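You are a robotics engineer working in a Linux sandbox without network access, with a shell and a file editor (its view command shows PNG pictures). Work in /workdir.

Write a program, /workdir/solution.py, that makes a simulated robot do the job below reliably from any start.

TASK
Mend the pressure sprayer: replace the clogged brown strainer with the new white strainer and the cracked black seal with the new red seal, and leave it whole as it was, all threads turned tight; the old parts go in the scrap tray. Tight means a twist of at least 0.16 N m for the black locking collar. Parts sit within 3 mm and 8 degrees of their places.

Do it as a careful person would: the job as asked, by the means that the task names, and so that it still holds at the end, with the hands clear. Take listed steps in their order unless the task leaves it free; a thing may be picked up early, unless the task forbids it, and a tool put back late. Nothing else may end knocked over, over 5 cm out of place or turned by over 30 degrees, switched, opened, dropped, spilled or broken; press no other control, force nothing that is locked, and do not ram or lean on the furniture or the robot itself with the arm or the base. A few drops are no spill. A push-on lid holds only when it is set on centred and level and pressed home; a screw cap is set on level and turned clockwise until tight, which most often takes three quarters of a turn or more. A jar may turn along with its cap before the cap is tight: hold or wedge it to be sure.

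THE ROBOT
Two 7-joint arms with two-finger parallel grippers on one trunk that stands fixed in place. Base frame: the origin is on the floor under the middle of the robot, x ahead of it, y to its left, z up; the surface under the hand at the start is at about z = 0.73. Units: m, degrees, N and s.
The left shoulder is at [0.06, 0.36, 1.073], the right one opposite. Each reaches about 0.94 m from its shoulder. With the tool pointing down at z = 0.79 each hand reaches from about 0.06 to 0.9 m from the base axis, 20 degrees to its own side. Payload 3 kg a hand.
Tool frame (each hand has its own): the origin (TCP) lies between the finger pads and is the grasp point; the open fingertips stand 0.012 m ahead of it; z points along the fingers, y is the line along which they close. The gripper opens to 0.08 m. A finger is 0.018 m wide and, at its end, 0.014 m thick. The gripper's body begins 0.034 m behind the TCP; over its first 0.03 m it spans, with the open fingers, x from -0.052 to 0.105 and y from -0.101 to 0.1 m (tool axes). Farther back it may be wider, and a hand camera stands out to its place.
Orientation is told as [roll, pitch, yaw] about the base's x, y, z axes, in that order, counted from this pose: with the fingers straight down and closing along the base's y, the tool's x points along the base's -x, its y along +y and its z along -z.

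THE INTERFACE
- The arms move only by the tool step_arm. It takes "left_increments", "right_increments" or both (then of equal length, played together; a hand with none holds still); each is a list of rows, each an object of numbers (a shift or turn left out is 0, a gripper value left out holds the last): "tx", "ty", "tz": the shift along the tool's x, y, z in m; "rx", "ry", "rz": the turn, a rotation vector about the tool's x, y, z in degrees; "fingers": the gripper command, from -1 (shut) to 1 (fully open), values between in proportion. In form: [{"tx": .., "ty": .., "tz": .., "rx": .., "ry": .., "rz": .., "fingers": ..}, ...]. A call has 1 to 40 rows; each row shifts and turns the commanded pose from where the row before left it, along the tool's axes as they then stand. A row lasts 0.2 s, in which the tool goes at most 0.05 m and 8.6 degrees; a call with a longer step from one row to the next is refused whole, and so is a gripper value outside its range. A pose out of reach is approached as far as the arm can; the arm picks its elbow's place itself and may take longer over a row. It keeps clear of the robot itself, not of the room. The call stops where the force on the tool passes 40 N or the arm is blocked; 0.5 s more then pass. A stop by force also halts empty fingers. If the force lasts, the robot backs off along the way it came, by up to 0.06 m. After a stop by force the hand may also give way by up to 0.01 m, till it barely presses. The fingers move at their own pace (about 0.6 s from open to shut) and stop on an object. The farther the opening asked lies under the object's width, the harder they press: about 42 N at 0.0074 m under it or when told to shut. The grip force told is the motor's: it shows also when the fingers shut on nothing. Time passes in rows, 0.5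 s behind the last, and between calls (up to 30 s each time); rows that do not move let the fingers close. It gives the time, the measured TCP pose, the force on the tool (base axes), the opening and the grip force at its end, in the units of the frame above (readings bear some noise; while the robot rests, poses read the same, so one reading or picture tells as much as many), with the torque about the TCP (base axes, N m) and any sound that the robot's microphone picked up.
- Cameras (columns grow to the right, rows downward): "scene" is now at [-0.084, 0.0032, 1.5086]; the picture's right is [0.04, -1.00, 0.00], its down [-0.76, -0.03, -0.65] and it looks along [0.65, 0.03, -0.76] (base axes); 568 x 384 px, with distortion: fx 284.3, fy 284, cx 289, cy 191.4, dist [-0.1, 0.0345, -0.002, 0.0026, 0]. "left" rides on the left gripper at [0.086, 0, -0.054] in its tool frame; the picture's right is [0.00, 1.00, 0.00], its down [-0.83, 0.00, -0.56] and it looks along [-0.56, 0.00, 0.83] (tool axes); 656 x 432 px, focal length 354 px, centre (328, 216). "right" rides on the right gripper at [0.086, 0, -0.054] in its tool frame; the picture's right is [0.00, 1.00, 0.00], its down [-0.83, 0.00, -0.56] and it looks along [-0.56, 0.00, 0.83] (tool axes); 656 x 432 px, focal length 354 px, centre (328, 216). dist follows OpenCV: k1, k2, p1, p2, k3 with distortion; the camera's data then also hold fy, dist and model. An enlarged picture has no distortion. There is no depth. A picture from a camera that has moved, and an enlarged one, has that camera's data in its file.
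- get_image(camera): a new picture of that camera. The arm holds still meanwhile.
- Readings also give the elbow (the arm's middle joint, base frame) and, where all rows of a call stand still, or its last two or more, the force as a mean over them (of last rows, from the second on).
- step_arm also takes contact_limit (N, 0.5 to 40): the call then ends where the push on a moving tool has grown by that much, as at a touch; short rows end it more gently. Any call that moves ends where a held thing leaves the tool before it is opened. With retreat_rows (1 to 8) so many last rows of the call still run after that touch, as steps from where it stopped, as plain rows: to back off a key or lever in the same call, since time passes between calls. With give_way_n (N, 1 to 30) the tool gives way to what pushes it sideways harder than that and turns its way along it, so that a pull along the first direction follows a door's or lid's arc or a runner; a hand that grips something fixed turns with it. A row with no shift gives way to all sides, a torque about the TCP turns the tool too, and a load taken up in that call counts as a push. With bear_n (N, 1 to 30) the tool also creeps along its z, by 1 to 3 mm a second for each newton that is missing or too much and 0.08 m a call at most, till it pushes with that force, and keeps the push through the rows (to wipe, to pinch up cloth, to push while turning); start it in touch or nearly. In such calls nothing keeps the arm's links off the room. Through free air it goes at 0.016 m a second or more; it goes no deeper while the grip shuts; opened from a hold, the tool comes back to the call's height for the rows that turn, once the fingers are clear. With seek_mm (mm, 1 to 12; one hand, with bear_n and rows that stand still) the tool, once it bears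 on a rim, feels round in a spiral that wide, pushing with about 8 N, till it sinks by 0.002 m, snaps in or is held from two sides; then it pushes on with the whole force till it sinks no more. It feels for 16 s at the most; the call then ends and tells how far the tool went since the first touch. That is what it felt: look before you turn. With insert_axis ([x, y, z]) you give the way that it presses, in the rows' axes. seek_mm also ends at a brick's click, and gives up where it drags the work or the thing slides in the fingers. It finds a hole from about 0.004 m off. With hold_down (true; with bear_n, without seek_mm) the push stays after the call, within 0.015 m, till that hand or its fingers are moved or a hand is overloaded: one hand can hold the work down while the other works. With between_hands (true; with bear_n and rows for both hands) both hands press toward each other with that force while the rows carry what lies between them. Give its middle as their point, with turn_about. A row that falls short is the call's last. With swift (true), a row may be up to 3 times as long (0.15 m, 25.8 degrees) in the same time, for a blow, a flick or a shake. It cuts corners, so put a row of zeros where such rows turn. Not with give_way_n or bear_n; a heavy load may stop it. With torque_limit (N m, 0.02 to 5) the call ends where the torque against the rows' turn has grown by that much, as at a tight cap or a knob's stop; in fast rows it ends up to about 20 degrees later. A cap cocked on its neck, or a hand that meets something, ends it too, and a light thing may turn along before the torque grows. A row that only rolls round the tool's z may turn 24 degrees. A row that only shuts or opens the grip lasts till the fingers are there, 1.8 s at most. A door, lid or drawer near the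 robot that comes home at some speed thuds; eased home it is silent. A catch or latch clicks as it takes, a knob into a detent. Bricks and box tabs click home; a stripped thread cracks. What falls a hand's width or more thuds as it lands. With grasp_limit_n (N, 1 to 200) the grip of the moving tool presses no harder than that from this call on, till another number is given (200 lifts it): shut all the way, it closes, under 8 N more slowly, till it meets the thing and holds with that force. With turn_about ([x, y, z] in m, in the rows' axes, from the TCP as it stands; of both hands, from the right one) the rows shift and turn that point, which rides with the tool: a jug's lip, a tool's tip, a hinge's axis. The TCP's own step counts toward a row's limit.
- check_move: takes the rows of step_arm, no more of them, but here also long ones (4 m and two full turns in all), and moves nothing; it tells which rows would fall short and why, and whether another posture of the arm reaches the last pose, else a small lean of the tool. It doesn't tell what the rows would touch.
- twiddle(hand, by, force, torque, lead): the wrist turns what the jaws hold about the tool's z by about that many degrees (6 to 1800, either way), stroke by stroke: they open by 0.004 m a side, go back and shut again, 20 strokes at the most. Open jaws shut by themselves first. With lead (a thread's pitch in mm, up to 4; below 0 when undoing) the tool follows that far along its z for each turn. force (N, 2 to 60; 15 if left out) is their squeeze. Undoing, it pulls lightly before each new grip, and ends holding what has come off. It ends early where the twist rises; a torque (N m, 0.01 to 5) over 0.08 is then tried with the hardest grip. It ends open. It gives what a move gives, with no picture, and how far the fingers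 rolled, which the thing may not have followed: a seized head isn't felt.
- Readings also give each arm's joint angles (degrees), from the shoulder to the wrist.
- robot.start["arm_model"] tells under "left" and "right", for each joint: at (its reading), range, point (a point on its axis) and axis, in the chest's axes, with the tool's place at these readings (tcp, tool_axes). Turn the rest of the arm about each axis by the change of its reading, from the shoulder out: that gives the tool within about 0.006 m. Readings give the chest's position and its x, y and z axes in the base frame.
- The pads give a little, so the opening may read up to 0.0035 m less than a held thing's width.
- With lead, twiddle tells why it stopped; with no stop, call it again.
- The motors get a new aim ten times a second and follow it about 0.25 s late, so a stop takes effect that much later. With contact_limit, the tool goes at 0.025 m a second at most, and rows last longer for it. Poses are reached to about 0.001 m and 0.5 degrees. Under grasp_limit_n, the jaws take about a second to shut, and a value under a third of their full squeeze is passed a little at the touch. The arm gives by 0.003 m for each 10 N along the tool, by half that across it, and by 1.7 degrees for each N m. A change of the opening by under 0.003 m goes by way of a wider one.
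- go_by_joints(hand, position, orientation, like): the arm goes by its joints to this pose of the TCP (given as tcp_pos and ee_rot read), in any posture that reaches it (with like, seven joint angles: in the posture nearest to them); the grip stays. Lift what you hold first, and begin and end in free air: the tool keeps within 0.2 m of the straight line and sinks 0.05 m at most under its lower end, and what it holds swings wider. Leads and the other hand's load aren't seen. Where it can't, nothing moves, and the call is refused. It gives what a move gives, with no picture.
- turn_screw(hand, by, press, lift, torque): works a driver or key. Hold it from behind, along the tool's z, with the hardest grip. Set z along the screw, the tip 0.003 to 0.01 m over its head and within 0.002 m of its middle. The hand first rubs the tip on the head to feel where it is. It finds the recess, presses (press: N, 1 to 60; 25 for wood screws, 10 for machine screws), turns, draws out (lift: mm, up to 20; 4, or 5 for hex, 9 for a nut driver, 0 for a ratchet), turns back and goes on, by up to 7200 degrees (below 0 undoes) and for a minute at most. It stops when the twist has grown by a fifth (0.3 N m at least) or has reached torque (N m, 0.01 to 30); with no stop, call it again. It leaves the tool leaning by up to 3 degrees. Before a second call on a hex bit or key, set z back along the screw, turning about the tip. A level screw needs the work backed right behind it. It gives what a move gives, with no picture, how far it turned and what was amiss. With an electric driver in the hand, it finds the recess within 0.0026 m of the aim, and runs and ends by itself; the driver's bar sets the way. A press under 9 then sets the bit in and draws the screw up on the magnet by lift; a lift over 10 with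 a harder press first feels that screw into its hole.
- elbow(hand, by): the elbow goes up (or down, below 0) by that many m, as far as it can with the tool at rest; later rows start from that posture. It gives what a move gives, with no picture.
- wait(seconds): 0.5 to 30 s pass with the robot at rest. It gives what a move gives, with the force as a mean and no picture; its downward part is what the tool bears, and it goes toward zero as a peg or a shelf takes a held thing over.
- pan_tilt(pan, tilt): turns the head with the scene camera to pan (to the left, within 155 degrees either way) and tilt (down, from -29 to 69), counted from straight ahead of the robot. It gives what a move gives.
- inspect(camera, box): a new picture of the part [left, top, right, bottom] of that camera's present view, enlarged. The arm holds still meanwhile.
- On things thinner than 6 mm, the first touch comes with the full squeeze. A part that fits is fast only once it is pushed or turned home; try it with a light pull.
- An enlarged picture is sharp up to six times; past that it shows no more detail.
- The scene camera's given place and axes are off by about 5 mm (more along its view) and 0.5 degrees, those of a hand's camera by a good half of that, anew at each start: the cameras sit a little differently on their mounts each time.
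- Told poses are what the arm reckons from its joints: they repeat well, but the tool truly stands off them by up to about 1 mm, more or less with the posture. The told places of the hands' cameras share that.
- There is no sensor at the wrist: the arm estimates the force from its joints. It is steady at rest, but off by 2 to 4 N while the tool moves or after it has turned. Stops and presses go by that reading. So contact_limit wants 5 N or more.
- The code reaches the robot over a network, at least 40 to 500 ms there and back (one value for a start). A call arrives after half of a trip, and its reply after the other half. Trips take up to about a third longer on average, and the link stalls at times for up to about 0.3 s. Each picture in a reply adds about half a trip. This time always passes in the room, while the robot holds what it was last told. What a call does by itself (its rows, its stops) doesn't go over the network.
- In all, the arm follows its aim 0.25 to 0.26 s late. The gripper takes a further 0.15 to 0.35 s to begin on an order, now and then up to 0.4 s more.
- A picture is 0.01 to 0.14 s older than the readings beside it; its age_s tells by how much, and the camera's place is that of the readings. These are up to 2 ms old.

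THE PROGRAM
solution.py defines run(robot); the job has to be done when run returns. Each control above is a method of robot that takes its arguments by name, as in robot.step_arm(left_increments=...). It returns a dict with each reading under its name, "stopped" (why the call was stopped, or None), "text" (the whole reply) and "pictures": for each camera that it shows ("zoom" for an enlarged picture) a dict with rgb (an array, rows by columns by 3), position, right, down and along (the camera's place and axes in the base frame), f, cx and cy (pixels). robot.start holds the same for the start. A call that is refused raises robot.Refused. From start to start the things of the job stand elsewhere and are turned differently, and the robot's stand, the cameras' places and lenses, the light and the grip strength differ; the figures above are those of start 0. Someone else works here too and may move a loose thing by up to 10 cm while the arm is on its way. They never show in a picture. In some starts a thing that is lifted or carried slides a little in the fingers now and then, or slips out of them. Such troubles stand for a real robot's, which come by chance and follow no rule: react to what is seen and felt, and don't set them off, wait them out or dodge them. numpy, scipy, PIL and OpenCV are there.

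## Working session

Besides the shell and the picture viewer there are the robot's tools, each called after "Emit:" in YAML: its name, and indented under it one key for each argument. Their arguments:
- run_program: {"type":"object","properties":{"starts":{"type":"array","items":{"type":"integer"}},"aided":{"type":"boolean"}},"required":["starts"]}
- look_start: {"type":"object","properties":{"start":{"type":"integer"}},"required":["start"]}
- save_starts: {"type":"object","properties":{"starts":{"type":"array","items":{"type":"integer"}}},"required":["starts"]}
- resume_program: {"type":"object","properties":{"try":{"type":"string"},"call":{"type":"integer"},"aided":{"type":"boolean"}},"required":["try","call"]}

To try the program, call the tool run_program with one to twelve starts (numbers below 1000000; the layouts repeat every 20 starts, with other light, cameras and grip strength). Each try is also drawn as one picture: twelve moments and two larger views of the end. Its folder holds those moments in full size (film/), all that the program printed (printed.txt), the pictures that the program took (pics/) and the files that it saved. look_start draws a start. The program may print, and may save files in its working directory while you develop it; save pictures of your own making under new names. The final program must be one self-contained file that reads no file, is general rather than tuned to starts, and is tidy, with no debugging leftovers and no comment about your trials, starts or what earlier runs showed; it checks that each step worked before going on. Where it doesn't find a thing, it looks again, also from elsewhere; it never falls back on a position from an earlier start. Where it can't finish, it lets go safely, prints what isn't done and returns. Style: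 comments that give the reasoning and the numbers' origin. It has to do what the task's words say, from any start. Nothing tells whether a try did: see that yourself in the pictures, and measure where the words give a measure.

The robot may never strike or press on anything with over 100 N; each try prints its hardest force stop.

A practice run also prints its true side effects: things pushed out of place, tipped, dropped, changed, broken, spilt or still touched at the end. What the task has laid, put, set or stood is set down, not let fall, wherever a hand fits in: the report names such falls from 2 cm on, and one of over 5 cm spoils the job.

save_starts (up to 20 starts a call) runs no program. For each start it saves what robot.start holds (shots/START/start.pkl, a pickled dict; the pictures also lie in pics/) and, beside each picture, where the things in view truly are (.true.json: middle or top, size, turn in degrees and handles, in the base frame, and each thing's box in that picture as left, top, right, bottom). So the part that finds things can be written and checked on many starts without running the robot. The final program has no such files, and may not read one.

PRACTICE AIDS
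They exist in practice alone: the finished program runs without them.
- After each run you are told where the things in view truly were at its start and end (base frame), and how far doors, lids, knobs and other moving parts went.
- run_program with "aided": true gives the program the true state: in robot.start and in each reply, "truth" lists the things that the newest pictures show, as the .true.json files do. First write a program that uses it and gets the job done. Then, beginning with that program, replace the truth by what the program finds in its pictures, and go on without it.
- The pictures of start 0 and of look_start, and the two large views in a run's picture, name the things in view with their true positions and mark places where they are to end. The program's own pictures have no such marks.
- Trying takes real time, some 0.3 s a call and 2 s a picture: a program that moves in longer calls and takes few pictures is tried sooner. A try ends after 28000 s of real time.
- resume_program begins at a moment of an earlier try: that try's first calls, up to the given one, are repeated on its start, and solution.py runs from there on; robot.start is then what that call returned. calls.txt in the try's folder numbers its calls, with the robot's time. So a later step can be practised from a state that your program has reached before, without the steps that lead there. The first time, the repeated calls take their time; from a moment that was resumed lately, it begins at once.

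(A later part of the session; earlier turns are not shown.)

Emit:
run_program:
  starts: [100,101,102,103,104,105,106,107,108,109,110,111]

```text
start 100: the program ran to its end; ended at 1247 s after 819 calls; force stops 0; side effects: none; picture: runs/028_start100/film.png
truly, at the start (base frame, m): new white strainer middle [0.665, -0.042, 0.78], turned 158.0 degrees; new red seal middle [0.627, -0.21, 0.744], turned -49.0 degrees; yellow-handled air pump middle [0.555, 0.09, 0.917], turned -90.0 degrees; black locking collar middle [0.555, 0.09, 0.922], turned -90.0 degrees; scrap tray top [0.483, -0.115, 0.742], turned -90.0 degrees; pressure sprayer tank middle [0.555, 0.097, 0.826], turned -90.0 degrees; white spray button middle [0.662, -0.305, 0.839], slid to -0.0 (shut 0.0, open 0.005); white spray head middle [0.662, -0.305, 0.807], turned 70.0 degrees; pink spray button middle [0.732, -0.332, 0.837], slid to -0.0 (shut 0.0, open 0.005); pink spray head middle [0.732, -0.332, 0.805], turned -140.0 degrees; purple spray button middle [0.789, -0.323, 0.837], slid to -0.0 (shut 0.0, open 0.005); sprayer repair board middle [0.545, 0.09, 0.756], turned -90.0 degrees; blue spray button middle [0.67, 0.5, 0.837], slid to -0.0 (shut 0.0, open 0.005); purple spray head middle [0.789, -0.323, 0.805], turned -30.0 degrees; white-topped spray bottle middle [0.662, -0.305, 0.777], turned 70.0 degrees; flip lid of the solution bottle middle [0.894, -0.339, 0.893], turned to -0.0 degrees (shut 0.0, open 150.0)
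truly, at the end (base frame, m): new white strainer middle [0.555, 0.09, 0.881], turned -10.0 degrees; new red seal middle [0.555, 0.09, 0.926], turned -82.0 degrees; yellow-handled air pump middle [0.555, 0.09, 0.917], turned -16.0 degrees; black locking collar middle [0.555, 0.09, 0.922], turned 165.0 degrees; clogged brown strainer middle [0.484, -0.075, 0.784], turned -147.0 degrees; cracked black seal middle [0.484, -0.126, 0.748], turned 49.0 degrees; scrap tray top [0.483, -0.115, 0.742], turned -90.0 degrees
truly, parts that move: white spray button slides from 0 (shut) to 5 (open) mm: -0 at the start, -0 to -0 on the way, -0 at the end; pink spray button slides from 0 (shut) to 5 (open) mm: -0 at the start, -0 to -0 on the way, -0 at the end; purple spray button slides from 0 (shut) to 5 (open) mm: -0 at the start, -0 to -0 on the way, -0 at the end; blue spray button slides from 0 (shut) to 5 (open) mm: -0 at the start, -0 to -0 on the way, -0 at the end; flip lid of the solution bottle turns from 0 (shut) to 150 (open) degrees: -0 at the start, -0 to -0 on the way, -0 at the end; green spray button slides from 0 (shut) to 5 (open) mm: -0 at the start, -0 to -0 on the way, -0 at the end; dip tube of the white head turns from -32 (shut) to 32 (open) degrees: -0.1 at the start, -0.1 to -0.1 on the way, -0.1 at the end; dip tube of the green head turns from -32 (shut) to 32 (open) degrees: -0.1 at the start, -0.1 to -0.1 on the way, -0.1 at the end
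Setback: the old seal slipped out of the fingers.
Setback: the new strainer slipped out of the fingers.
Setback: the new strainer is no longer where it was.
Setback: the pump slipped out of the fingers.
Setback: the collar slipped out of the fingers.
Setback: the collar slipped out of the fingers.
The sprayer is mended and the old parts are in the scrap tray.

start 101: the program ran to its end; ended at 827 s after 563 calls; force stops 0; side effects: none; picture: runs/028_start101/film.png
truly, at the start (base frame, m): new white strainer middle [0.547, 0.069, 0.78], turned -125.0 degrees; new red seal middle [0.53, -0.194, 0.744], turned -56.0 degrees; yellow-handled air pump middle [0.455, 0.09, 0.917], turned -90.0 degrees; black locking collar middle [0.455, 0.09, 0.922], turned -90.0 degrees; scrap tray top [0.383, -0.115, 0.742], turned -90.0 degrees; flip lid of the solution bottle middle [0.794, -0.339, 0.893], turned to -0.0 degrees (shut 0.0, open 150.0); pink spray button middle [0.632, -0.332, 0.837], slid to -0.0 (shut 0.0, open 0.005); white spray button middle [0.562, -0.305, 0.839], slid to -0.0 (shut 0.0, open 0.005); purple spray button middle [0.689, -0.323, 0.837], slid to -0.0 (shut 0.0, open 0.005); teal cap middle [0.794, -0.339, 0.883], turned 160.0 degrees; pink spray head middle [0.632, -0.332, 0.805], turned -140.0 degrees; white spray head middle [0.562, -0.305, 0.807], turned 70.0 degrees; purple spray head middle [0.689, -0.323, 0.805], turned -30.0 degrees; pressure sprayer tank middle [0.455, 0.097, 0.826], turned -90.0 degrees; pink-topped spray bottle middle [0.632, -0.332, 0.776], turned -140.0 degrees; white-topped spray bottle middle [0.562, -0.305, 0.777], turned 70.0 degrees
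truly, at the end (base frame, m): new white strainer middle [0.455, 0.09, 0.881], turned 13.0 degrees; new red seal middle [0.455, 0.09, 0.926], turned -77.0 degrees; yellow-handled air pump middle [0.455, 0.09, 0.917], turned -8.0 degrees; black locking collar middle [0.455, 0.09, 0.922], turned -25.0 degrees; clogged brown strainer middle [0.374, -0.065, 0.784], turned -149.0 degrees; cracked black seal middle [0.382, -0.115, 0.748], turned 143.0 degrees; scrap tray top [0.383, -0.115, 0.742], turned -90.0 degrees; white spray button middle [0.562, -0.305, 0.839], slid to -0.0 (shut 0.0, open 0.005); white spray head middle [0.562, -0.305, 0.807], turned 70.0 degrees; blue spray button middle [0.57, 0.5, 0.837], slid to -0.0 (shut 0.0, open 0.005); blue spray head middle [0.57, 0.5, 0.805], turned 0.0 degrees; white suction hose middle [0.378, 0.465, 0.734]; pink spray button middle [0.632, -0.332, 0.837], slid to -0.0 (shut 0.0, open 0.005)
truly, parts that move: flip lid of the solution bottle turns from 0 (shut) to 150 (open) degrees: -0 at the start, -0 to -0 on the way, -0 at the end; pink spray button slides from 0 (shut) to 5 (open) mm: -0 at the start, -0 to -0 on the way, -0 at the end; white spray button slides from 0 (shut) to 5 (open) mm: -0 at the start, -0 to -0 on the way, -0 at the end; purple spray button slides from 0 (shut) to 5 (open) mm: -0 at the start, -0 to -0 on the way, -0 at the end; blue spray button slides from 0 (shut) to 5 (open) mm: -0 at the start, -0 to -0 on the way, -0 at the end; green spray button slides from 0 (shut) to 5 (open) mm: -0 at the start, -0 to -0 on the way, -0 at the end; dip tube of the white head turns from -32 (shut) to 32 (open) degrees: -0.1 at the start, -0.1 to -0.1 on the way, -0.1 at the end; dip tube of the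 purple head turns from -32 (shut) to 32 (open) degrees: -0.1 at the start, -0.1 to -0.1 on the way, -0.1 at the end
Setback: the old seal slipped out of the fingers.
Setback: the pump slipped out of the fingers.
The sprayer is mended and the old parts are in the scrap tray.

start 102: the program ran to its end; ended at 593 s after 431 calls; force stops 0; side effects: none; picture: runs/028_start102/film.png
truly, at the start (base frame, m): new white strainer middle [0.558, -0.068, 0.78], turned 122.0 degrees; new red seal middle [0.578, -0.187, 0.738], turned -105.0 degrees; yellow-handled air pump middle [0.455, 0.14, 0.917], turned -90.0 degrees; black locking collar middle [0.455, 0.14, 0.922], turned -90.0 degrees; scrap tray top [0.383, -0.065, 0.742], turned -90.0 degrees; white spray button middle [0.562, -0.255, 0.839], slid to -0.0 (shut 0.0, open 0.005); pressure sprayer tank middle [0.455, 0.147, 0.826], turned -90.0 degrees; white spray head middle [0.562, -0.255, 0.807], turned 70.0 degrees; pink spray button middle [0.632, -0.282, 0.837], slid to -0.0 (shut 0.0, open 0.005); pink spray head middle [0.632, -0.282, 0.805], turned -140.0 degrees; purple spray button middle [0.689, -0.273, 0.837], slid to -0.0 (shut 0.0, open 0.005); purple spray head middle [0.689, -0.273, 0.805], turned -30.0 degrees; white-topped spray bottle middle [0.562, -0.255, 0.777], turned 70.0 degrees; flip lid of the solution bottle middle [0.794, -0.289, 0.893], turned to -0.0 degrees (shut 0.0, open 150.0); dip tube of the white head middle [0.562, -0.251, 0.756], turned to -0.1 degrees (shut -32.0, open 32.0); sprayer repair board middle [0.445, 0.14, 0.756], turned -90.0 degrees
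truly, at the end (base frame, m): new white strainer middle [0.455, 0.14, 0.881], turned 101.0 degrees; new red seal middle [0.455, 0.14, 0.926], turned -175.0 degrees; yellow-handled air pump middle [0.455, 0.14, 0.917], turned -5.0 degrees; black locking collar middle [0.455, 0.14, 0.922], turned 7.0 degrees; clogged brown strainer middle [0.383, -0.016, 0.784], turned -149.0 degrees; cracked black seal middle [0.382, -0.075, 0.748], turned 151.0 degrees; scrap tray top [0.382, -0.065, 0.742], turned -90.0 degrees; white spray button middle [0.562, -0.255, 0.839], slid to -0.0 (shut 0.0, open 0.005); white spray head middle [0.562, -0.255, 0.807], turned 70.0 degrees; pressure sprayer tank middle [0.455, 0.147, 0.826], turned -89.0 degrees; blue spray button middle [0.57, 0.55, 0.837], slid to -0.0 (shut 0.0, open 0.005)
truly, parts that move: white spray button slides from 0 (shut) to 5 (open) mm: -0 at the start, -0 to -0 on the way, -0 at the end; pink spray button slides from 0 (shut) to 5 (open) mm: -0 at the start, -0 to -0 on the way, -0 at the end; purple spray button slides from 0 (shut) to 5 (open) mm: -0 at the start, -0 to -0 on the way, -0 at the end; flip lid of the solution bottle turns from 0 (shut) to 150 (open) degrees: -0 at the start, -0 to -0 on the way, -0 at the end; dip tube of the white head turns from -32 (shut) to 32 (open) degrees: -0.1 at the start, -0.1 to -0.1 on the way, -0.1 at the end; blue spray button slides from 0 (shut) to 5 (open) mm: -0 at the start, -0 to -0 on the way, -0 at the end; green spray button slides from 0 (shut) to 5 (open) mm: -0 at the start, -0 to -0 on the way, -0 at the end; dip tube of the pink head turns from -32 (shut) to 32 (open) degrees: -0.1 at the start, -0.1 to -0.1 on the way, -0.1 at the end
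The sprayer is mended and the old parts are in the scrap tray.

start 103: the program ran to its end; ended at 785 s after 495 calls; force stops 0; side effects: none; picture: runs/028_start103/film.png
truly, at the start (base frame, m): new white strainer middle [0.548, -0.106, 0.78], turned -74.0 degrees; new red seal middle [0.643, -0.042, 0.744], turned 76.0 degrees; yellow-handled air pump middle [0.505, 0.14, 0.917], turned -90.0 degrees; black locking collar middle [0.505, 0.14, 0.922], turned -90.0 degrees; scrap tray top [0.433, -0.065, 0.742], turned -90.0 degrees; white spray button middle [0.612, -0.255, 0.839], slid to -0.0 (shut 0.0, open 0.005); pink spray button middle [0.682, -0.282, 0.837], slid to -0.0 (shut 0.0, open 0.005); flip lid of the solution bottle middle [0.844, -0.289, 0.893], turned to -0.0 degrees (shut 0.0, open 150.0); purple spray button middle [0.739, -0.273, 0.837], slid to -0.0 (shut 0.0, open 0.005); white spray head middle [0.612, -0.255, 0.807], turned 70.0 degrees; teal cap middle [0.844, -0.289, 0.883], turned 160.0 degrees; pink spray head middle [0.682, -0.282, 0.805], turned -140.0 degrees; purple spray head middle [0.739, -0.273, 0.805], turned -30.0 degrees; pressure sprayer tank middle [0.505, 0.147, 0.826], turned -90.0 degrees; white-topped spray bottle middle [0.612, -0.255, 0.777], turned 70.0 degrees; pink-topped spray bottle middle [0.682, -0.282, 0.776], turned -140.0 degrees
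truly, at the end (base frame, m): new white strainer middle [0.505, 0.14, 0.881], turned -98.0 degrees; new red seal middle [0.505, 0.14, 0.926], turned 117.0 degrees; yellow-handled air pump middle [0.505, 0.14, 0.917], turned -24.0 degrees; black locking collar middle [0.505, 0.14, 0.922], turned 131.0 degrees; clogged brown strainer middle [0.413, -0.017, 0.784], turned -150.0 degrees; cracked black seal middle [0.432, -0.065, 0.748], turned -89.0 degrees; scrap tray top [0.433, -0.065, 0.742], turned -90.0 degrees; white spray button middle [0.612, -0.255, 0.839], slid to -0.0 (shut 0.0, open 0.005)
truly, parts that move: white spray button slides from 0 (shut) to 5 (open) mm: -0 at the start, -0 to -0 on the way, -0 at the end; pink spray button slides from 0 (shut) to 5 (open) mm: -0 at the start, -0 to -0 on the way, -0 at the end; flip lid of the solution bottle turns from 0 (shut) to 150 (open) degrees: -0 at the start, -0 to -0 on the way, -0 at the end; purple spray button slides from 0 (shut) to 5 (open) mm: -0 at the start, -0 to -0 on the way, -0 at the end; blue spray button slides from 0 (shut) to 5 (open) mm: -0 at the start, -0 to -0 on the way, -0 at the end; green spray button slides from 0 (shut) to 5 (open) mm: -0 at the start, -0 to -0 on the way, -0 at the end; dip tube of the green head turns from -32 (shut) to 32 (open) degrees: -0.1 at the start, -0.1 to -0.1 on the way, -0.1 at the end; dip tube of the white head turns from -32 (shut) to 32 (open) degrees: -0.1 at the start, -0.1 to -0.1 on the way, -0.1 at the end
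Setback: the collar slipped out of the fingers.
The sprayer is mended and the old parts are in the scrap tray.

start 104: the program ran to its end; ended at 771 s after 431 calls; force stops 0; side effects: none; picture: runs/028_start104/film.png
truly, at the start (base frame, m): new white strainer middle [0.605, 0.015, 0.78], turned -43.0 degrees; new red seal middle [0.559, -0.075, 0.744], turned -45.0 degrees; yellow-handled air pump middle [0.505, 0.14, 0.917], turned -90.0 degrees; black locking collar middle [0.505, 0.14, 0.922], turned -90.0 degrees; scrap tray top [0.433, -0.065, 0.742], turned -90.0 degrees; pressure sprayer tank middle [0.505, 0.147, 0.826], turned -90.0 degrees; white spray button middle [0.612, -0.255, 0.839], slid to -0.0 (shut 0.0, open 0.005); white spray head middle [0.612, -0.255, 0.807], turned 70.0 degrees; sprayer repair board middle [0.495, 0.14, 0.756], turned -90.0 degrees; pink spray button middle [0.682, -0.282, 0.837], slid to -0.0 (shut 0.0, open 0.005); pink spray head middle [0.682, -0.282, 0.805], turned -140.0 degrees; scrap tray middle [0.433, -0.065, 0.753], turned -90.0 degrees; purple spray button middle [0.739, -0.273, 0.837], slid to -0.0 (shut 0.0, open 0.005); white-topped spray bottle middle [0.612, -0.255, 0.777], turned 70.0 degrees; dip tube of the white head middle [0.612, -0.251, 0.756], turned to -0.1 degrees (shut -32.0, open 32.0); purple spray head middle [0.739, -0.273, 0.805], turned -30.0 degrees
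truly, at the end (base frame, m): new white strainer middle [0.504, 0.14, 0.881], turned -72.0 degrees; new red seal middle [0.504, 0.139, 0.926], turned -41.0 degrees; yellow-handled air pump middle [0.505, 0.14, 0.917], turned -81.0 degrees; black locking collar middle [0.505, 0.14, 0.922], turned -9.0 degrees; clogged brown strainer middle [0.413, -0.016, 0.784], turned -149.0 degrees; cracked black seal middle [0.433, -0.064, 0.748], turned -89.0 degrees; scrap tray top [0.433, -0.065, 0.742], turned -90.0 degrees; white spray button middle [0.612, -0.255, 0.839], slid to -0.0 (shut 0.0, open 0.005)
truly, parts that move: white spray button slides from 0 (shut) to 5 (open) mm: -0 at the start, -0 to -0 on the way, -0 at the end; pink spray button slides from 0 (shut) to 5 (open) mm: -0 at the start, -0 to -0 on the way, -0 at the end; purple spray button slides from 0 (shut) to 5 (open) mm: -0 at the start, -0 to -0 on the way, -0 at the end; dip tube of the white head turns from -32 (shut) to 32 (open) degrees: -0.1 at the start, -0.1 to -0.1 on the way, -0.1 at the end; blue spray button slides from 0 (shut) to 5 (open) mm: -0 at the start, -0 to -0 on the way, -0 at the end; green spray button slides from 0 (shut) to 5 (open) mm: -0 at the start, -0 to -0 on the way, -0 at the end; dip tube of the pink head turns from -32 (shut) to 32 (open) degrees: -0.1 at the start, -0.1 to -0.1 on the way, -0.1 at the end; flip lid of the solution bottle turns from 0 (shut) to 150 (open) degrees: -0 at the start, -0 to -0 on the way, -0 at the end
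The sprayer is mended and the old parts are in the scrap tray.

start 105: the program ran to its end; ended at 698 s after 432 calls; force stops 0; side effects: none; picture: runs/028_start105/film.png
truly, at the start (base frame, m): new white strainer middle [0.511, -0.173, 0.78], turned -143.0 degrees; new red seal middle [0.587, -0.031, 0.744], turned 75.0 degrees; yellow-handled air pump middle [0.455, 0.04, 0.917], turned -90.0 degrees; black locking collar middle [0.455, 0.04, 0.922], turned -90.0 degrees; scrap tray top [0.383, -0.165, 0.742], turned -90.0 degrees; white spray button middle [0.562, -0.355, 0.839], slid to -0.0 (shut 0.0, open 0.005); white spray head middle [0.562, -0.355, 0.807], turned 70.0 degrees; pink spray button middle [0.632, -0.382, 0.837], slid to -0.0 (shut 0.0, open 0.005); pink spray head middle [0.632, -0.382, 0.805], turned -140.0 degrees; purple spray button middle [0.689, -0.373, 0.837], slid to -0.0 (shut 0.0, open 0.005); purple spray head middle [0.689, -0.373, 0.805], turned -30.0 degrees; white-topped spray bottle middle [0.562, -0.355, 0.777], turned 70.0 degrees; flip lid of the solution bottle middle [0.794, -0.389, 0.893], turned to -0.0 degrees (shut 0.0, open 150.0); teal cap middle [0.794, -0.389, 0.883], turned 160.0 degrees; dip tube of the white head middle [0.562, -0.351, 0.756], turned to -0.1 degrees (shut -32.0, open 32.0); pink-topped spray bottle middle [0.632, -0.382, 0.776], turned -140.0 degrees
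truly, at the end (base frame, m): new white strainer middle [0.455, 0.04, 0.881], turned -167.0 degrees; new red seal middle [0.455, 0.04, 0.926], turned 111.0 degrees; yellow-handled air pump middle [0.455, 0.04, 0.917], turned -26.0 degrees; black locking collar middle [0.455, 0.04, 0.922], turned -5.0 degrees; clogged brown strainer middle [0.363, -0.116, 0.784], turned -149.0 degrees; cracked black seal middle [0.383, -0.165, 0.748], turned -80.0 degrees; scrap tray top [0.383, -0.165, 0.742], turned -90.0 degrees; white spray button middle [0.562, -0.355, 0.839], slid to -0.0 (shut 0.0, open 0.005); white spray head middle [0.562, -0.355, 0.807], turned 70.0 degrees; blue spray button middle [0.57, 0.45, 0.837], slid to -0.0 (shut 0.0, open 0.005); blue spray head middle [0.57, 0.45, 0.805], turned 0.0 degrees; white suction hose middle [0.378, 0.415, 0.734]; pink spray button middle [0.632, -0.382, 0.837], slid to -0.0 (shut 0.0, open 0.005); white suction hose middle [0.378, 0.493, 0.734]
truly, parts that move: white spray button slides from 0 (shut) to 5 (open) mm: -0 at the start, -0 to -0 on the way, -0 at the end; pink spray button slides from 0 (shut) to 5 (open) mm: -0 at the start, -0 to -0 on the way, -0 at the end; purple spray button slides from 0 (shut) to 5 (open) mm: -0 at the start, -0 to -0 on the way, -0 at the end; flip lid of the solution bottle turns from 0 (shut) to 150 (open) degrees: -0 at the start, -0 to -0 on the way, -0 at the end; dip tube of the white head turns from -32 (shut) to 32 (open) degrees: -0.1 at the start, -0.1 to -0.1 on the way, -0.1 at the end; blue spray button slides from 0 (shut) to 5 (open) mm: -0 at the start, -0 to -0 on the way, -0 at the end; green spray button slides from 0 (shut) to 5 (open) mm: -0 at the start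, -0 to -0 on the way, -0 at the end; dip tube of the pink head turns from -32 (shut) to 32 (open) degrees: -0.1 at the start, -0.1 to -0.1 on the way, -0.1 at the end
The sprayer is mended and the old parts are in the scrap tray.

start 106: the program ran to its end; ended at 814 s after 434 calls; force stops 0; side effects: none; picture: runs/028_start106/film.png
truly, at the start (base frame, m): new white strainer middle [0.742, -0.137, 0.78], turned -13.0 degrees; new red seal middle [0.643, -0.169, 0.744], turned -141.0 degrees; yellow-handled air pump middle [0.605, 0.14, 0.917], turned -90.0 degrees; black locking collar middle [0.605, 0.14, 0.922], turned -90.0 degrees; scrap tray top [0.533, -0.065, 0.742], turned -90.0 degrees; pressure sprayer tank middle [0.605, 0.147, 0.826], turned -90.0 degrees; white spray button middle [0.712, -0.255, 0.839], slid to -0.0 (shut 0.0, open 0.005); white spray head middle [0.712, -0.255, 0.807], turned 70.0 degrees; pink spray button middle [0.782, -0.282, 0.837], slid to -0.0 (shut 0.0, open 0.005); pink spray head middle [0.782, -0.282, 0.805], turned -140.0 degrees; purple spray button middle [0.839, -0.273, 0.837], slid to -0.0 (shut 0.0, open 0.005); sprayer repair board middle [0.595, 0.14, 0.756], turned -90.0 degrees; white-topped spray bottle middle [0.712, -0.255, 0.777], turned 70.0 degrees; purple spray head middle [0.839, -0.273, 0.805], turned -30.0 degrees; flip lid of the solution bottle middle [0.944, -0.289, 0.893], turned to -0.0 degrees (shut 0.0, open 150.0); pink-topped spray bottle middle [0.782, -0.282, 0.776], turned -140.0 degrees
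truly, at the end (base frame, m): new white strainer middle [0.605, 0.14, 0.881], turned -22.0 degrees; new red seal middle [0.605, 0.139, 0.926], turned -97.0 degrees; yellow-handled air pump middle [0.605, 0.139, 0.917], turned -19.0 degrees; black locking collar middle [0.605, 0.14, 0.922], turned -5.0 degrees; clogged brown strainer middle [0.514, -0.016, 0.784], turned -148.0 degrees; cracked black seal middle [0.534, -0.065, 0.748], turned -89.0 degrees; scrap tray top [0.533, -0.065, 0.742], turned -90.0 degrees
truly, parts that move: white spray button slides from 0 (shut) to 5 (open) mm: -0 at the start, -0 to -0 on the way, -0 at the end; pink spray button slides from 0 (shut) to 5 (open) mm: -0 at the start, -0 to -0 on the way, -0 at the end; purple spray button slides from 0 (shut) to 5 (open) mm: -0 at the start, -0 to -0 on the way, -0 at the end; flip lid of the solution bottle turns from 0 (shut) to 150 (open) degrees: -0 at the start, -0 to -0 on the way, -0 at the end; blue spray button slides from 0 (shut) to 5 (open) mm: -0 at the start, -0 to -0 on the way, -0 at the end; green spray button slides from 0 (shut) to 5 (open) mm: -0 at the start, -0 to -0 on the way, -0 at the end; dip tube of the white head turns from -32 (shut) to 32 (open) degrees: -0.1 at the start, -0.1 to -0.1 on the way, -0.1 at the end; dip tube of the purple head turns from -32 (shut) to 32 (open) degrees: -0.1 at the start, -0.1 to -0.1 on the way, -0.1 at the end
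The sprayer is mended and the old parts are in the scrap tray.

start 107: the program ran to its end; ended at 686 s after 442 calls; force stops 0; side effects: none; picture: runs/028_start107/film.png
truly, at the start (base frame, m): new white strainer middle [0.708, -0.218, 0.751], turned -145.0 degrees; new red seal middle [0.604, -0.132, 0.744], turned 47.0 degrees; yellow-handled air pump middle [0.555, 0.14, 0.917], turned -90.0 degrees; black locking collar middle [0.555, 0.14, 0.922], turned -90.0 degrees; scrap tray top [0.483, -0.065, 0.742], turned -90.0 degrees; white spray button middle [0.662, -0.255, 0.839], slid to -0.0 (shut 0.0, open 0.005); white spray head middle [0.662, -0.255, 0.807], turned 69.0 degrees; pink spray button middle [0.734, -0.286, 0.837], slid to -0.0 (shut 0.0, open 0.005); pink spray head middle [0.734, -0.286, 0.805], turned -144.0 degrees; pressure sprayer tank middle [0.555, 0.147, 0.826], turned -90.0 degrees; blue spray button middle [0.67, 0.55, 0.837], slid to -0.0 (shut 0.0, open 0.005); purple spray button middle [0.789, -0.273, 0.837], slid to -0.0 (shut 0.0, open 0.005); white-topped spray bottle middle [0.662, -0.255, 0.777], turned 69.0 degrees; blue spray head middle [0.67, 0.55, 0.805], turned 0.0 degrees; dip tube of the white head middle [0.662, -0.251, 0.756], turned to -0.1 degrees (shut -32.0, open 32.0); purple spray head middle [0.789, -0.273, 0.805], turned -30.0 degrees
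truly, at the end (base frame, m): new red seal middle [0.555, 0.14, 0.926], turned -40.0 degrees; yellow-handled air pump middle [0.555, 0.14, 0.917], turned -11.0 degrees; black locking collar middle [0.555, 0.14, 0.922], turned -8.0 degrees; clogged brown strainer middle [0.464, -0.015, 0.784], turned -141.0 degrees; cracked black seal middle [0.484, -0.065, 0.748], turned -89.0 degrees; scrap tray top [0.483, -0.065, 0.742], turned -90.0 degrees
truly, parts that move: white spray button slides from 0 (shut) to 5 (open) mm: -0 at the start, -0 to -0 on the way, -0 at the end; pink spray button slides from 0 (shut) to 5 (open) mm: -0 at the start, -0 to -0 on the way, -0 at the end; blue spray button slides from 0 (shut) to 5 (open) mm: -0 at the start, -0 to -0 on the way, -0 at the end; purple spray button slides from 0 (shut) to 5 (open) mm: -0 at the start, -0 to -0 on the way, -0 at the end; dip tube of the white head turns from -32 (shut) to 32 (open) degrees: -0.1 at the start, -0.1 to -0.1 on the way, -0.1 at the end; green spray button slides from 0 (shut) to 5 (open) mm: -0 at the start, -0 to -0 on the way, -0 at the end; flip lid of the solution bottle turns from 0 (shut) to 150 (open) degrees: -0 at the start, -0 to -0 on the way, -0 at the end; dip tube of the pink head turns from -32 (shut) to 32 (open) degrees: -0 at the start, -0 to -0 on the way, -0 at the end
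The sprayer is mended and the old parts are in the scrap tray.

start 108: the program ran to its end; ended at 748 s after 485 calls; force stops 0; side effects: none; picture: runs/028_start108/film.png
truly, at the start (base frame, m): new white strainer middle [0.603, 0.116, 0.78], turned 10.0 degrees; new red seal middle [0.566, -0.079, 0.744], turned -77.0 degrees; yellow-handled air pump middle [0.505, 0.14, 0.917], turned -90.0 degrees; black locking collar middle [0.505, 0.14, 0.922], turned -90.0 degrees; scrap tray top [0.433, -0.065, 0.742], turned -90.0 degrees; white spray button middle [0.612, -0.255, 0.839], slid to -0.0 (shut 0.0, open 0.005); white spray head middle [0.612, -0.255, 0.807], turned 70.0 degrees; pressure sprayer tank middle [0.505, 0.147, 0.826], turned -90.0 degrees; pink spray button middle [0.682, -0.282, 0.837], slid to -0.0 (shut 0.0, open 0.005); pink spray head middle [0.682, -0.282, 0.805], turned -140.0 degrees; purple spray button middle [0.739, -0.273, 0.837], slid to -0.0 (shut 0.0, open 0.005); white-topped spray bottle middle [0.612, -0.255, 0.777], turned 70.0 degrees; purple spray head middle [0.739, -0.273, 0.805], turned -30.0 degrees; scrap tray middle [0.433, -0.065, 0.753], turned -90.0 degrees
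truly, at the end (base frame, m): new white strainer middle [0.505, 0.141, 0.881], turned 158.0 degrees; new red seal middle [0.504, 0.141, 0.926], turned -99.0 degrees; yellow-handled air pump middle [0.504, 0.141, 0.917], turned -17.0 degrees; black locking collar middle [0.505, 0.14, 0.922], turned 1.0 degrees; clogged brown strainer middle [0.433, -0.015, 0.784], turned -148.0 degrees; cracked black seal middle [0.433, -0.065, 0.748], turned -88.0 degrees; scrap tray top [0.433, -0.065, 0.742], turned -90.0 degrees; white spray button middle [0.612, -0.255, 0.839], slid to -0.0 (shut 0.0, open 0.005)
truly, parts that move: white spray button slides from 0 (shut) to 5 (open) mm: -0 at the start, -0 to -0 on the way, -0 at the end; pink spray button slides from 0 (shut) to 5 (open) mm: -0 at the start, -0 to -0 on the way, -0 at the end; purple spray button slides from 0 (shut) to 5 (open) mm: -0 at the start, -0 to -0 on the way, -0 at the end; blue spray button slides from 0 (shut) to 5 (open) mm: -0 at the start, -0 to -0 on the way, -0 at the end; green spray button slides from 0 (shut) to 5 (open) mm: -0 at the start, -0 to -0 on the way, -0 at the end; dip tube of the white head turns from -32 (shut) to 32 (open) degrees: -0.1 at the start, -0.1 to -0.1 on the way, -0.1 at the end; dip tube of the pink head turns from -32 (shut) to 32 (open) degrees: -0.1 at the start, -0.1 to -0.1 on the way, -0.1 at the end; flip lid of the solution bottle turns from 0 (shut) to 150 (open) degrees: -0 at the start, -0 to -0 on the way, -0 at the end
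Setback: the collar slipped out of the fingers.
The sprayer is mended and the old parts are in the scrap tray.

start 109: the program ran to its end; ended at 654 s after 425 calls; force stops 0; side effects: none; picture: runs/028_start109/film.png
truly, at the start (base frame, m): new white strainer middle [0.639, 0.065, 0.78], turned -146.0 degrees; new red seal middle [0.545, -0.164, 0.744], turned 38.0 degrees; yellow-handled air pump middle [0.505, 0.14, 0.917], turned -90.0 degrees; black locking collar middle [0.505, 0.14, 0.922], turned -90.0 degrees; scrap tray top [0.433, -0.065, 0.742], turned -90.0 degrees; white spray button middle [0.612, -0.255, 0.839], slid to -0.0 (shut 0.0, open 0.005); pink spray button middle [0.682, -0.282, 0.837], slid to -0.0 (shut 0.0, open 0.005); white spray head middle [0.612, -0.255, 0.807], turned 70.0 degrees; purple spray button middle [0.739, -0.273, 0.837], slid to -0.0 (shut 0.0, open 0.005); flip lid of the solution bottle middle [0.844, -0.289, 0.893], turned to -0.0 degrees (shut 0.0, open 150.0); blue spray button middle [0.62, 0.55, 0.837], slid to -0.0 (shut 0.0, open 0.005); teal cap middle [0.844, -0.289, 0.883], turned 160.0 degrees; pink spray head middle [0.682, -0.282, 0.805], turned -140.0 degrees; purple spray head middle [0.739, -0.273, 0.805], turned -30.0 degrees; pressure sprayer tank middle [0.505, 0.147, 0.826], turned -90.0 degrees; blue spray head middle [0.62, 0.55, 0.805], turned 0.0 degrees
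truly, at the end (base frame, m): new white strainer middle [0.505, 0.139, 0.881], turned -105.0 degrees; yellow-handled air pump middle [0.504, 0.14, 0.917], turned -9.0 degrees; black locking collar middle [0.505, 0.14, 0.922], turned -115.0 degrees; clogged brown strainer middle [0.433, -0.016, 0.784], turned -150.0 degrees; cracked black seal middle [0.433, -0.065, 0.748], turned -90.0 degrees; scrap tray top [0.433, -0.065, 0.742], turned -90.0 degrees; white spray button middle [0.612, -0.255, 0.839], slid to -0.0 (shut 0.0, open 0.005)
truly, parts that move: white spray button slides from 0 (shut) to 5 (open) mm: -0 at the start, -0 to -0 on the way, -0 at the end; pink spray button slides from 0 (shut) to 5 (open) mm: -0 at the start, -0 to -0 on the way, -0 at the end; purple spray button slides from 0 (shut) to 5 (open) mm: -0 at the start, -0 to -0 on the way, -0 at the end; flip lid of the solution bottle turns from 0 (shut) to 150 (open) degrees: -0 at the start, -0 to -0 on the way, -0 at the end; blue spray button slides from 0 (shut) to 5 (open) mm: -0 at the start, -0 to -0 on the way, -0 at the end; dip tube of the white head turns from -32 (shut) to 32 (open) degrees: -0.1 at the start, -0.1 to -0.1 on the way, -0.1 at the end; green spray button slides from 0 (shut) to 5 (open) mm: -0 at the start, -0 to -0 on the way, -0 at the end; dip tube of the pink head turns from -32 (shut) to 32 (open) degrees: -0.1 at the start, -0.1 to -0.1 on the way, -0.1 at the end
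The sprayer is mended and the old parts are in the scrap tray.

start 110: the program ran to its end; ended at 734 s after 497 calls; force stops 0; side effects: none; picture: runs/028_start110/film.png
truly, at the start (base frame, m): new white strainer middle [0.565, -0.008, 0.78], turned 178.0 degrees; new red seal middle [0.548, -0.157, 0.744], turned -39.0 degrees; yellow-handled air pump middle [0.455, 0.14, 0.917], turned -90.0 degrees; black locking collar middle [0.455, 0.14, 0.922], turned -90.0 degrees; scrap tray top [0.383, -0.065, 0.742], turned -90.0 degrees; white spray button middle [0.562, -0.255, 0.839], slid to -0.0 (shut 0.0, open 0.005); white spray head middle [0.562, -0.255, 0.807], turned 70.0 degrees; pink spray button middle [0.632, -0.282, 0.837], slid to -0.0 (shut 0.0, open 0.005); purple spray button middle [0.689, -0.273, 0.837], slid to -0.0 (shut 0.0, open 0.005); pink spray head middle [0.632, -0.282, 0.805], turned -140.0 degrees; pressure sprayer tank middle [0.455, 0.147, 0.826], turned -90.0 degrees; flip lid of the solution bottle middle [0.794, -0.289, 0.893], turned to -0.0 degrees (shut 0.0, open 150.0); purple spray head middle [0.689, -0.273, 0.805], turned -30.0 degrees; teal cap middle [0.794, -0.289, 0.883], turned 160.0 degrees; white-topped spray bottle middle [0.562, -0.255, 0.777], turned 70.0 degrees; dip tube of the white head middle [0.562, -0.251, 0.756], turned to -0.1 degrees (shut -32.0, open 32.0)
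truly, at the end (base frame, m): new white strainer middle [0.455, 0.139, 0.881], turned 131.0 degrees; new red seal middle [0.455, 0.139, 0.926], turned -42.0 degrees; yellow-handled air pump middle [0.455, 0.139, 0.917], turned -8.0 degrees; black locking collar middle [0.455, 0.139, 0.922], turned 6.0 degrees; clogged brown strainer middle [0.384, -0.015, 0.784], turned -149.0 degrees; cracked black seal middle [0.383, -0.074, 0.748], turned 151.0 degrees; scrap tray top [0.383, -0.065, 0.742], turned -90.0 degrees; white spray button middle [0.562, -0.255, 0.839], slid to -0.0 (shut 0.0, open 0.005); white spray head middle [0.562, -0.255, 0.807], turned 70.0 degrees; pressure sprayer tank middle [0.455, 0.147, 0.826], turned -90.0 degrees; blue spray button middle [0.57, 0.55, 0.837], slid to -0.0 (shut 0.0, open 0.005)
truly, parts that move: white spray button slides from 0 (shut) to 5 (open) mm: -0 at the start, -0 to -0 on the way, -0 at the end; pink spray button slides from 0 (shut) to 5 (open) mm: -0 at the start, -0 to -0 on the way, -0 at the end; purple spray button slides from 0 (shut) to 5 (open) mm: -0 at the start, -0 to -0 on the way, -0 at the end; flip lid of the solution bottle turns from 0 (shut) to 150 (open) degrees: -0 at the start, -0 to -0 on the way, -0 at the end; dip tube of the white head turns from -32 (shut) to 32 (open) degrees: -0.1 at the start, -0.1 to -0.1 on the way, -0.1 at the end; blue spray button slides from 0 (shut) to 5 (open) mm: -0 at the start, -0 to -0 on the way, -0 at the end; green spray button slides from 0 (shut) to 5 (open) mm: -0 at the start, -0 to -0 on the way, -0 at the end; dip tube of the pink head turns from -32 (shut) to 32 (open) degrees: -0.1 at the start, -0.1 to -0.1 on the way, -0.1 at the end
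Setback: the new seal slipped out of the fingers.
The sprayer is mended and the old parts are in the scrap tray.

start 111: the program ran to its end; ended at 1399 s after 970 calls; force stops 0; side effects: none; picture: runs/028_start111/film.png
truly, at the start (base frame, m): new white strainer middle [0.536, 0.019, 0.78], turned -8.0 degrees; new red seal middle [0.502, 0.146, 0.744], turned 136.0 degrees; yellow-handled air pump middle [0.405, 0.14, 0.917], turned -90.0 degrees; black locking collar middle [0.405, 0.14, 0.922], turned -90.0 degrees; scrap tray top [0.333, -0.065, 0.742], turned -90.0 degrees; pressure sprayer tank middle [0.405, 0.147, 0.826], turned -90.0 degrees; white spray button middle [0.512, -0.255, 0.839], slid to -0.0 (shut 0.0, open 0.005); flip lid of the solution bottle middle [0.744, -0.289, 0.893], turned to -0.0 degrees (shut 0.0, open 150.0); pink spray button middle [0.582, -0.282, 0.837], slid to -0.0 (shut 0.0, open 0.005); purple spray button middle [0.639, -0.273, 0.837], slid to -0.0 (shut 0.0, open 0.005); teal cap middle [0.744, -0.289, 0.883], turned 160.0 degrees; white spray head middle [0.512, -0.255, 0.807], turned 70.0 degrees; pink spray head middle [0.582, -0.282, 0.805], turned -140.0 degrees; purple spray head middle [0.639, -0.273, 0.805], turned -30.0 degrees; blue spray button middle [0.52, 0.55, 0.837], slid to -0.0 (shut 0.0, open 0.005); blue spray head middle [0.52, 0.55, 0.805], turned 0.0 degrees
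truly, at the end (base frame, m): new white strainer middle [0.405, 0.14, 0.881], turned 46.0 degrees; new red seal middle [0.405, 0.14, 0.926], turned -120.0 degrees; yellow-handled air pump middle [0.405, 0.14, 0.917], turned -11.0 degrees; black locking collar middle [0.405, 0.14, 0.922], turned -31.0 degrees; clogged brown strainer middle [0.333, -0.025, 0.784], turned -134.0 degrees; cracked black seal middle [0.438, -0.095, 0.744], turned 119.0 degrees; scrap tray top [0.333, -0.065, 0.742], turned -90.0 degrees; white spray button middle [0.512, -0.255, 0.839], slid to -0.0 (shut 0.0, open 0.005); white spray head middle [0.512, -0.255, 0.807], turned 70.0 degrees; blue spray button middle [0.52, 0.55, 0.837], slid to -0.0 (shut 0.0, open 0.005); pink spray button middle [0.582, -0.282, 0.837], slid to -0.0 (shut 0.0, open 0.005); pressure sprayer tank middle [0.405, 0.147, 0.826], turned -89.0 degrees; blue spray head middle [0.52, 0.55, 0.805], turned 0.0 degrees; pink spray head middle [0.582, -0.282, 0.805], turned -140.0 degrees; white-topped spray bottle middle [0.512, -0.255, 0.777], turned 70.0 degrees
truly, parts that move: white spray button slides from 0 (shut) to 5 (open) mm: -0 at the start, -0 to -0 on the way, -0 at the end; flip lid of the solution bottle turns from 0 (shut) to 150 (open) degrees: -0 at the start, -0 to -0 on the way, -0 at the end; pink spray button slides from 0 (shut) to 5 (open) mm: -0 at the start, -0 to -0 on the way, -0 at the end; purple spray button slides from 0 (shut) to 5 (open) mm: -0 at the start, -0 to -0 on the way, -0 at the end; blue spray button slides from 0 (shut) to 5 (open) mm: -0 at the start, -0 to -0 on the way, -0 at the end; green spray button slides from 0 (shut) to 5 (open) mm: -0 at the start, -0 to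 -0 on the way, -0 at the end; dip tube of the white head turns from -32 (shut) to 32 (open) degrees: -0.1 at the start, -0.1 to -0.1 on the way, -0.1 at the end; dip tube of the green head turns from -32 (shut) to 32 (open) degrees: -0.1 at the start, -0.1 to -0.1 on the way, -0.1 at the end
Setback: the old seal slipped out of the fingers.
Setback: no hand can get at the old seal.
Setback: no hand can get at the old seal.
Setback: no hand can get at the old seal.
Setback: no hand can get at the new seal.
Setback: the collar is no longer where it was.
Setback: the old seal is not in the tray.
Setback: the old seal is not in the tray.
Setback: the old seal is not in the tray.
Setback: the old seal is not in the tray.
Setback: the old seal slipped out of the fingers.
Setback: the old seal is not in the tray.
Setback: the old seal is not in the tray.
Setback: the right hand was held up on its way.
Stopped: 8 tries went wrong. Not done: see both old parts into the scrap tray.
Setback: the old seal slipped out of the fingers.
```

```bash
cd /workdir && cp -r src /tmp/src_028 && grep -n -E '!!!|choose|^#[0-9]+ [0-9]+s (scrap|install|put_down|pick_up|take |lift_off|check_tray|clear_hands|tighten)|shut|rec .*(take|is_scr)' runs/028_start111/log.txt | cut -c1-190 | sed -n 1,140p
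```

```text
31:#67 97s    shut left True 55.30
34:#74 110s    shut left True 55.40
37:#81 123s    shut left True 55.60
40:#88 137s    shut left True 55.60
45:#98 148s put_down left
46:#98 148s    choose r29 left cost 0.80 clear 33.27 [-0.0 -0.0 -43.6] [-12.7 234.4 35.5]
54:#111 168s lift_off left pump
56:#115 174s    shut left True 30.10
69:#129 192s scrap old seal
77:#146 216s lift_off left old seal
79:#150 222s    shut left True 44.50
82:#153 224s put_down left
83:#153 224s    choose r50 left cost 0.50 clear 14.57 [-0.2 -0.0 -152.7] [-71.9 -215.4 21.8]
85:#155 229s !!! Mishap the old seal slipped out of the fingers
86:#155 229s scrap old seal
92:#190 276s pick_up old seal
99:#224 321s    choose r62 left NONE
100:#224 321s    choose r63 right NONE
101:#224 321s !!! Mishap no hand can get at the old seal
102:#224 321s scrap old seal
107:#254 367s pick_up old seal
114:#287 412s    choose r74 left NONE
115:#287 412s    choose r75 right NONE
116:#287 412s !!! Mishap no hand can get at the old seal
117:#287 412s scrap old seal
122:#317 457s pick_up old seal
129:#350 503s    choose r86 left NONE
130:#350 503s    choose r87 right NONE
131:#350 503s !!! Mishap no hand can get at the old seal
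132:#350 503s scrap old strainer
140:#366 530s lift_off left old strainer
142:#370 536s    shut left True 44.50
145:#373 539s put_down left
146:#373 539s    choose r96 left cost 0.00 clear 18.97 [-0.0 0.1 -77.7] [-72.1 -164.6 92.7]
153:#389 559s    rec r100 is_scrapped old strainer OK 0.96 sc 0.74 tint 0.84 [-77.9 -160.7 -172.8] tilt 4.77 
154:#389 559s install new strainer
155:#389 559s pick_up new strainer
161:#404 577s    choose r107 left cost 0.08 clear 15.43 [0.8 -0.1 -84.4] [130.5 -121.2 83.4] [23.0 64.0]
162:#407 586s take left new strainer
163:#409 587s    rec r108 take new strainer OK 0.88 sc 0.72 0.43 tint 0.91 [131.1 -120.2 -175.5] tilt 0.16 
165:#412 592s    shut left True 44.90
180:#427 612s install new seal
181:#427 612s pick_up new seal
187:#449 638s    choose r125 left NONE
188:#449 638s    choose r126 right NONE
189:#449 638s    choose r127 left NONE
190:#449 638s    choose r128 right NONE
191:#449 638s !!! Mishap no hand can get at the new seal
192:#449 638s install new seal
193:#449 638s pick_up new seal
199:#482 681s    choose r135 left cost 10.18 clear 2.47 [-13.7 14.3 -133.8] [100.8 9.2 17.2] [23.0 64.0]
200:#485 690s take left new seal
201:#487 691s    rec r136 take new seal OK 0.93 sc 0.63 0.41 tint 0.99 [97.2 6.4 -175.9] tilt 0.33 
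203:#490 696s    shut left True 45.20
216:#505 715s install pump
217:#505 715s pick_up pump
223:#521 733s    choose r153 left cost 0.04 clear 25.60 [-0.3 -0.2 -81.2] [75.1 174.9 114.1] [15.5 49.0]
224:#524 742s take left pump
225:#526 743s    rec r154 take pump OK 0.82 sc 0.60 0.33 tint 0.83 [75.0 175.7 -176.7] tilt 0.32 
227:#529 748s    shut left True 30.40
241:#544 768s install collar
242:#544 768s pick_up collar
248:#560 785s    choose r171 left cost 0.04 clear 21.83 [-0.4 0.1 -37.9] [-12.9 233.4 35.7] [28.4 74.8]
249:#563 794s take left collar
250:#565 795s    rec r173 take collar NO 0.15 sc 0.06 0.10 tint 0.06 [-0.7 234.6 -129.5] tilt 171.90 
251:#565 795s !!! Mishap the collar is no longer where it was
252:#566 796s install collar
253:#566 796s pick_up collar
260:#600 842s    choose r182 left cost 5.29 clear 2.02 [2.3 15.2 -10.1] [-73.1 174.5 38.0] [28.4 74.8]
261:#603 852s take left collar
262:#605 853s    rec r183 take collar OK 0.93 sc 0.63 0.25 tint 0.92 [-72.9 175.1 -176.1] tilt 0.12 
264:#608 858s    shut left True 56.40
278:#623 880s tighten
280:#630 890s    shut left True 56.40
283:#637 904s    shut left True 56.30
286:#644 918s    shut left True 56.30
289:#651 934s    shut left True 56.30
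292:#658 944s    shut left True 56.10
295:#665 956s    shut left True 55.90
299:#670 960s check_tray
302:#676 966s    rec r202 is_scrapped old seal OK 0.84 sc 0.61 tint 0.99 [91.3 -44.6 -175.6] tilt 0.21 
303:#676 966s scrap old seal
307:#688 978s pick_up old seal
313:#703 996s    choose r211 left cost 6.99 clear 11.58 [6.2 18.9 -199.3] [92.2 -45.6 17.2] [23.0 64.0]
314:#706 1008s take left old seal
315:#708 1009s    rec r212 take old seal OK 0.88 sc 0.49 0.39 tint 0.99 [91.3 -44.6 -176.1] tilt 0.20 
317:#711 1014s    shut left True 44.50
319:#712 1015s put_down left
320:#712 1015s    choose r214 left NONE
321:#712 1015s !!! Mishap the old seal is not in the tray
322:#712 1015s check_tray
323:#712 1015s scrap old seal
327:#743 1061s put_down left
328:#743 1061s    choose r217 left NONE
329:#743 1061s !!! Mishap the old seal is not in the tray
330:#743 1061s check_tray
331:#743 1061s scrap old seal
335:#773 1107s put_down left
336:#773 1107s    choose r220 left NONE
337:#773 1107s !!! Mishap the old seal is not in the tray
338:#773 1107s check_tray
339:#773 1107s scrap old seal
343:#803 1154s put_down left
344:#803 1154s    choose r223 left NONE
345:#803 1154s !!! Mishap the old seal is not in the tray
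346:#803 1154s check_tray
347:#803 1154s scrap old seal
351:#829 1192s !!! Mishap the old seal slipped out of the fingers
352:#829 1192s check_tray
360:#839 1206s scrap old seal
364:#871 1249s pick_up old seal
370:#905 1295s    choose r241 right cost 16.76 clear 11.35 [-0.2 -0.2 186.0] [28.3 -209.1 14.2] [23.0 64.0]
371:#908 1304s take right old seal
372:#910 1305s    rec r242 take old seal OK 0.90 sc 0.65 0.50 tint 0.95 [28.1 -210.0 -163.9] tilt 179.62 
374:#913 1310s    shut right True 44.70
376:#914 1312s put_down right
377:#914 1312s    choose r244 right NONE
378:#914 1312s !!! Mishap the old seal is not in the tray
379:#914 1312s check_tray
380:#914 1312s scrap old seal
384:#947 1362s put_down right
385:#947 1362s    choose r247 right NONE
386:#947 1362s !!! Mishap the old seal is not in the tray
387:#947 1362s check_tray
388:#947 1362s scrap old seal
391:#948 1367s !!! Mishap the right hand was held up on its way
392:#948 1367s clear_hands
396:#959 1382s put_down right
397:#959 1382s    choose r249 right cost 1.60 clear 15.29 [-0.0 0.1 17.9] [32.9 -235.5 13.8]
400:#966 1392s !!! Mishap the old seal slipped out of the fingers
401:#966 1392s clear_hands
```

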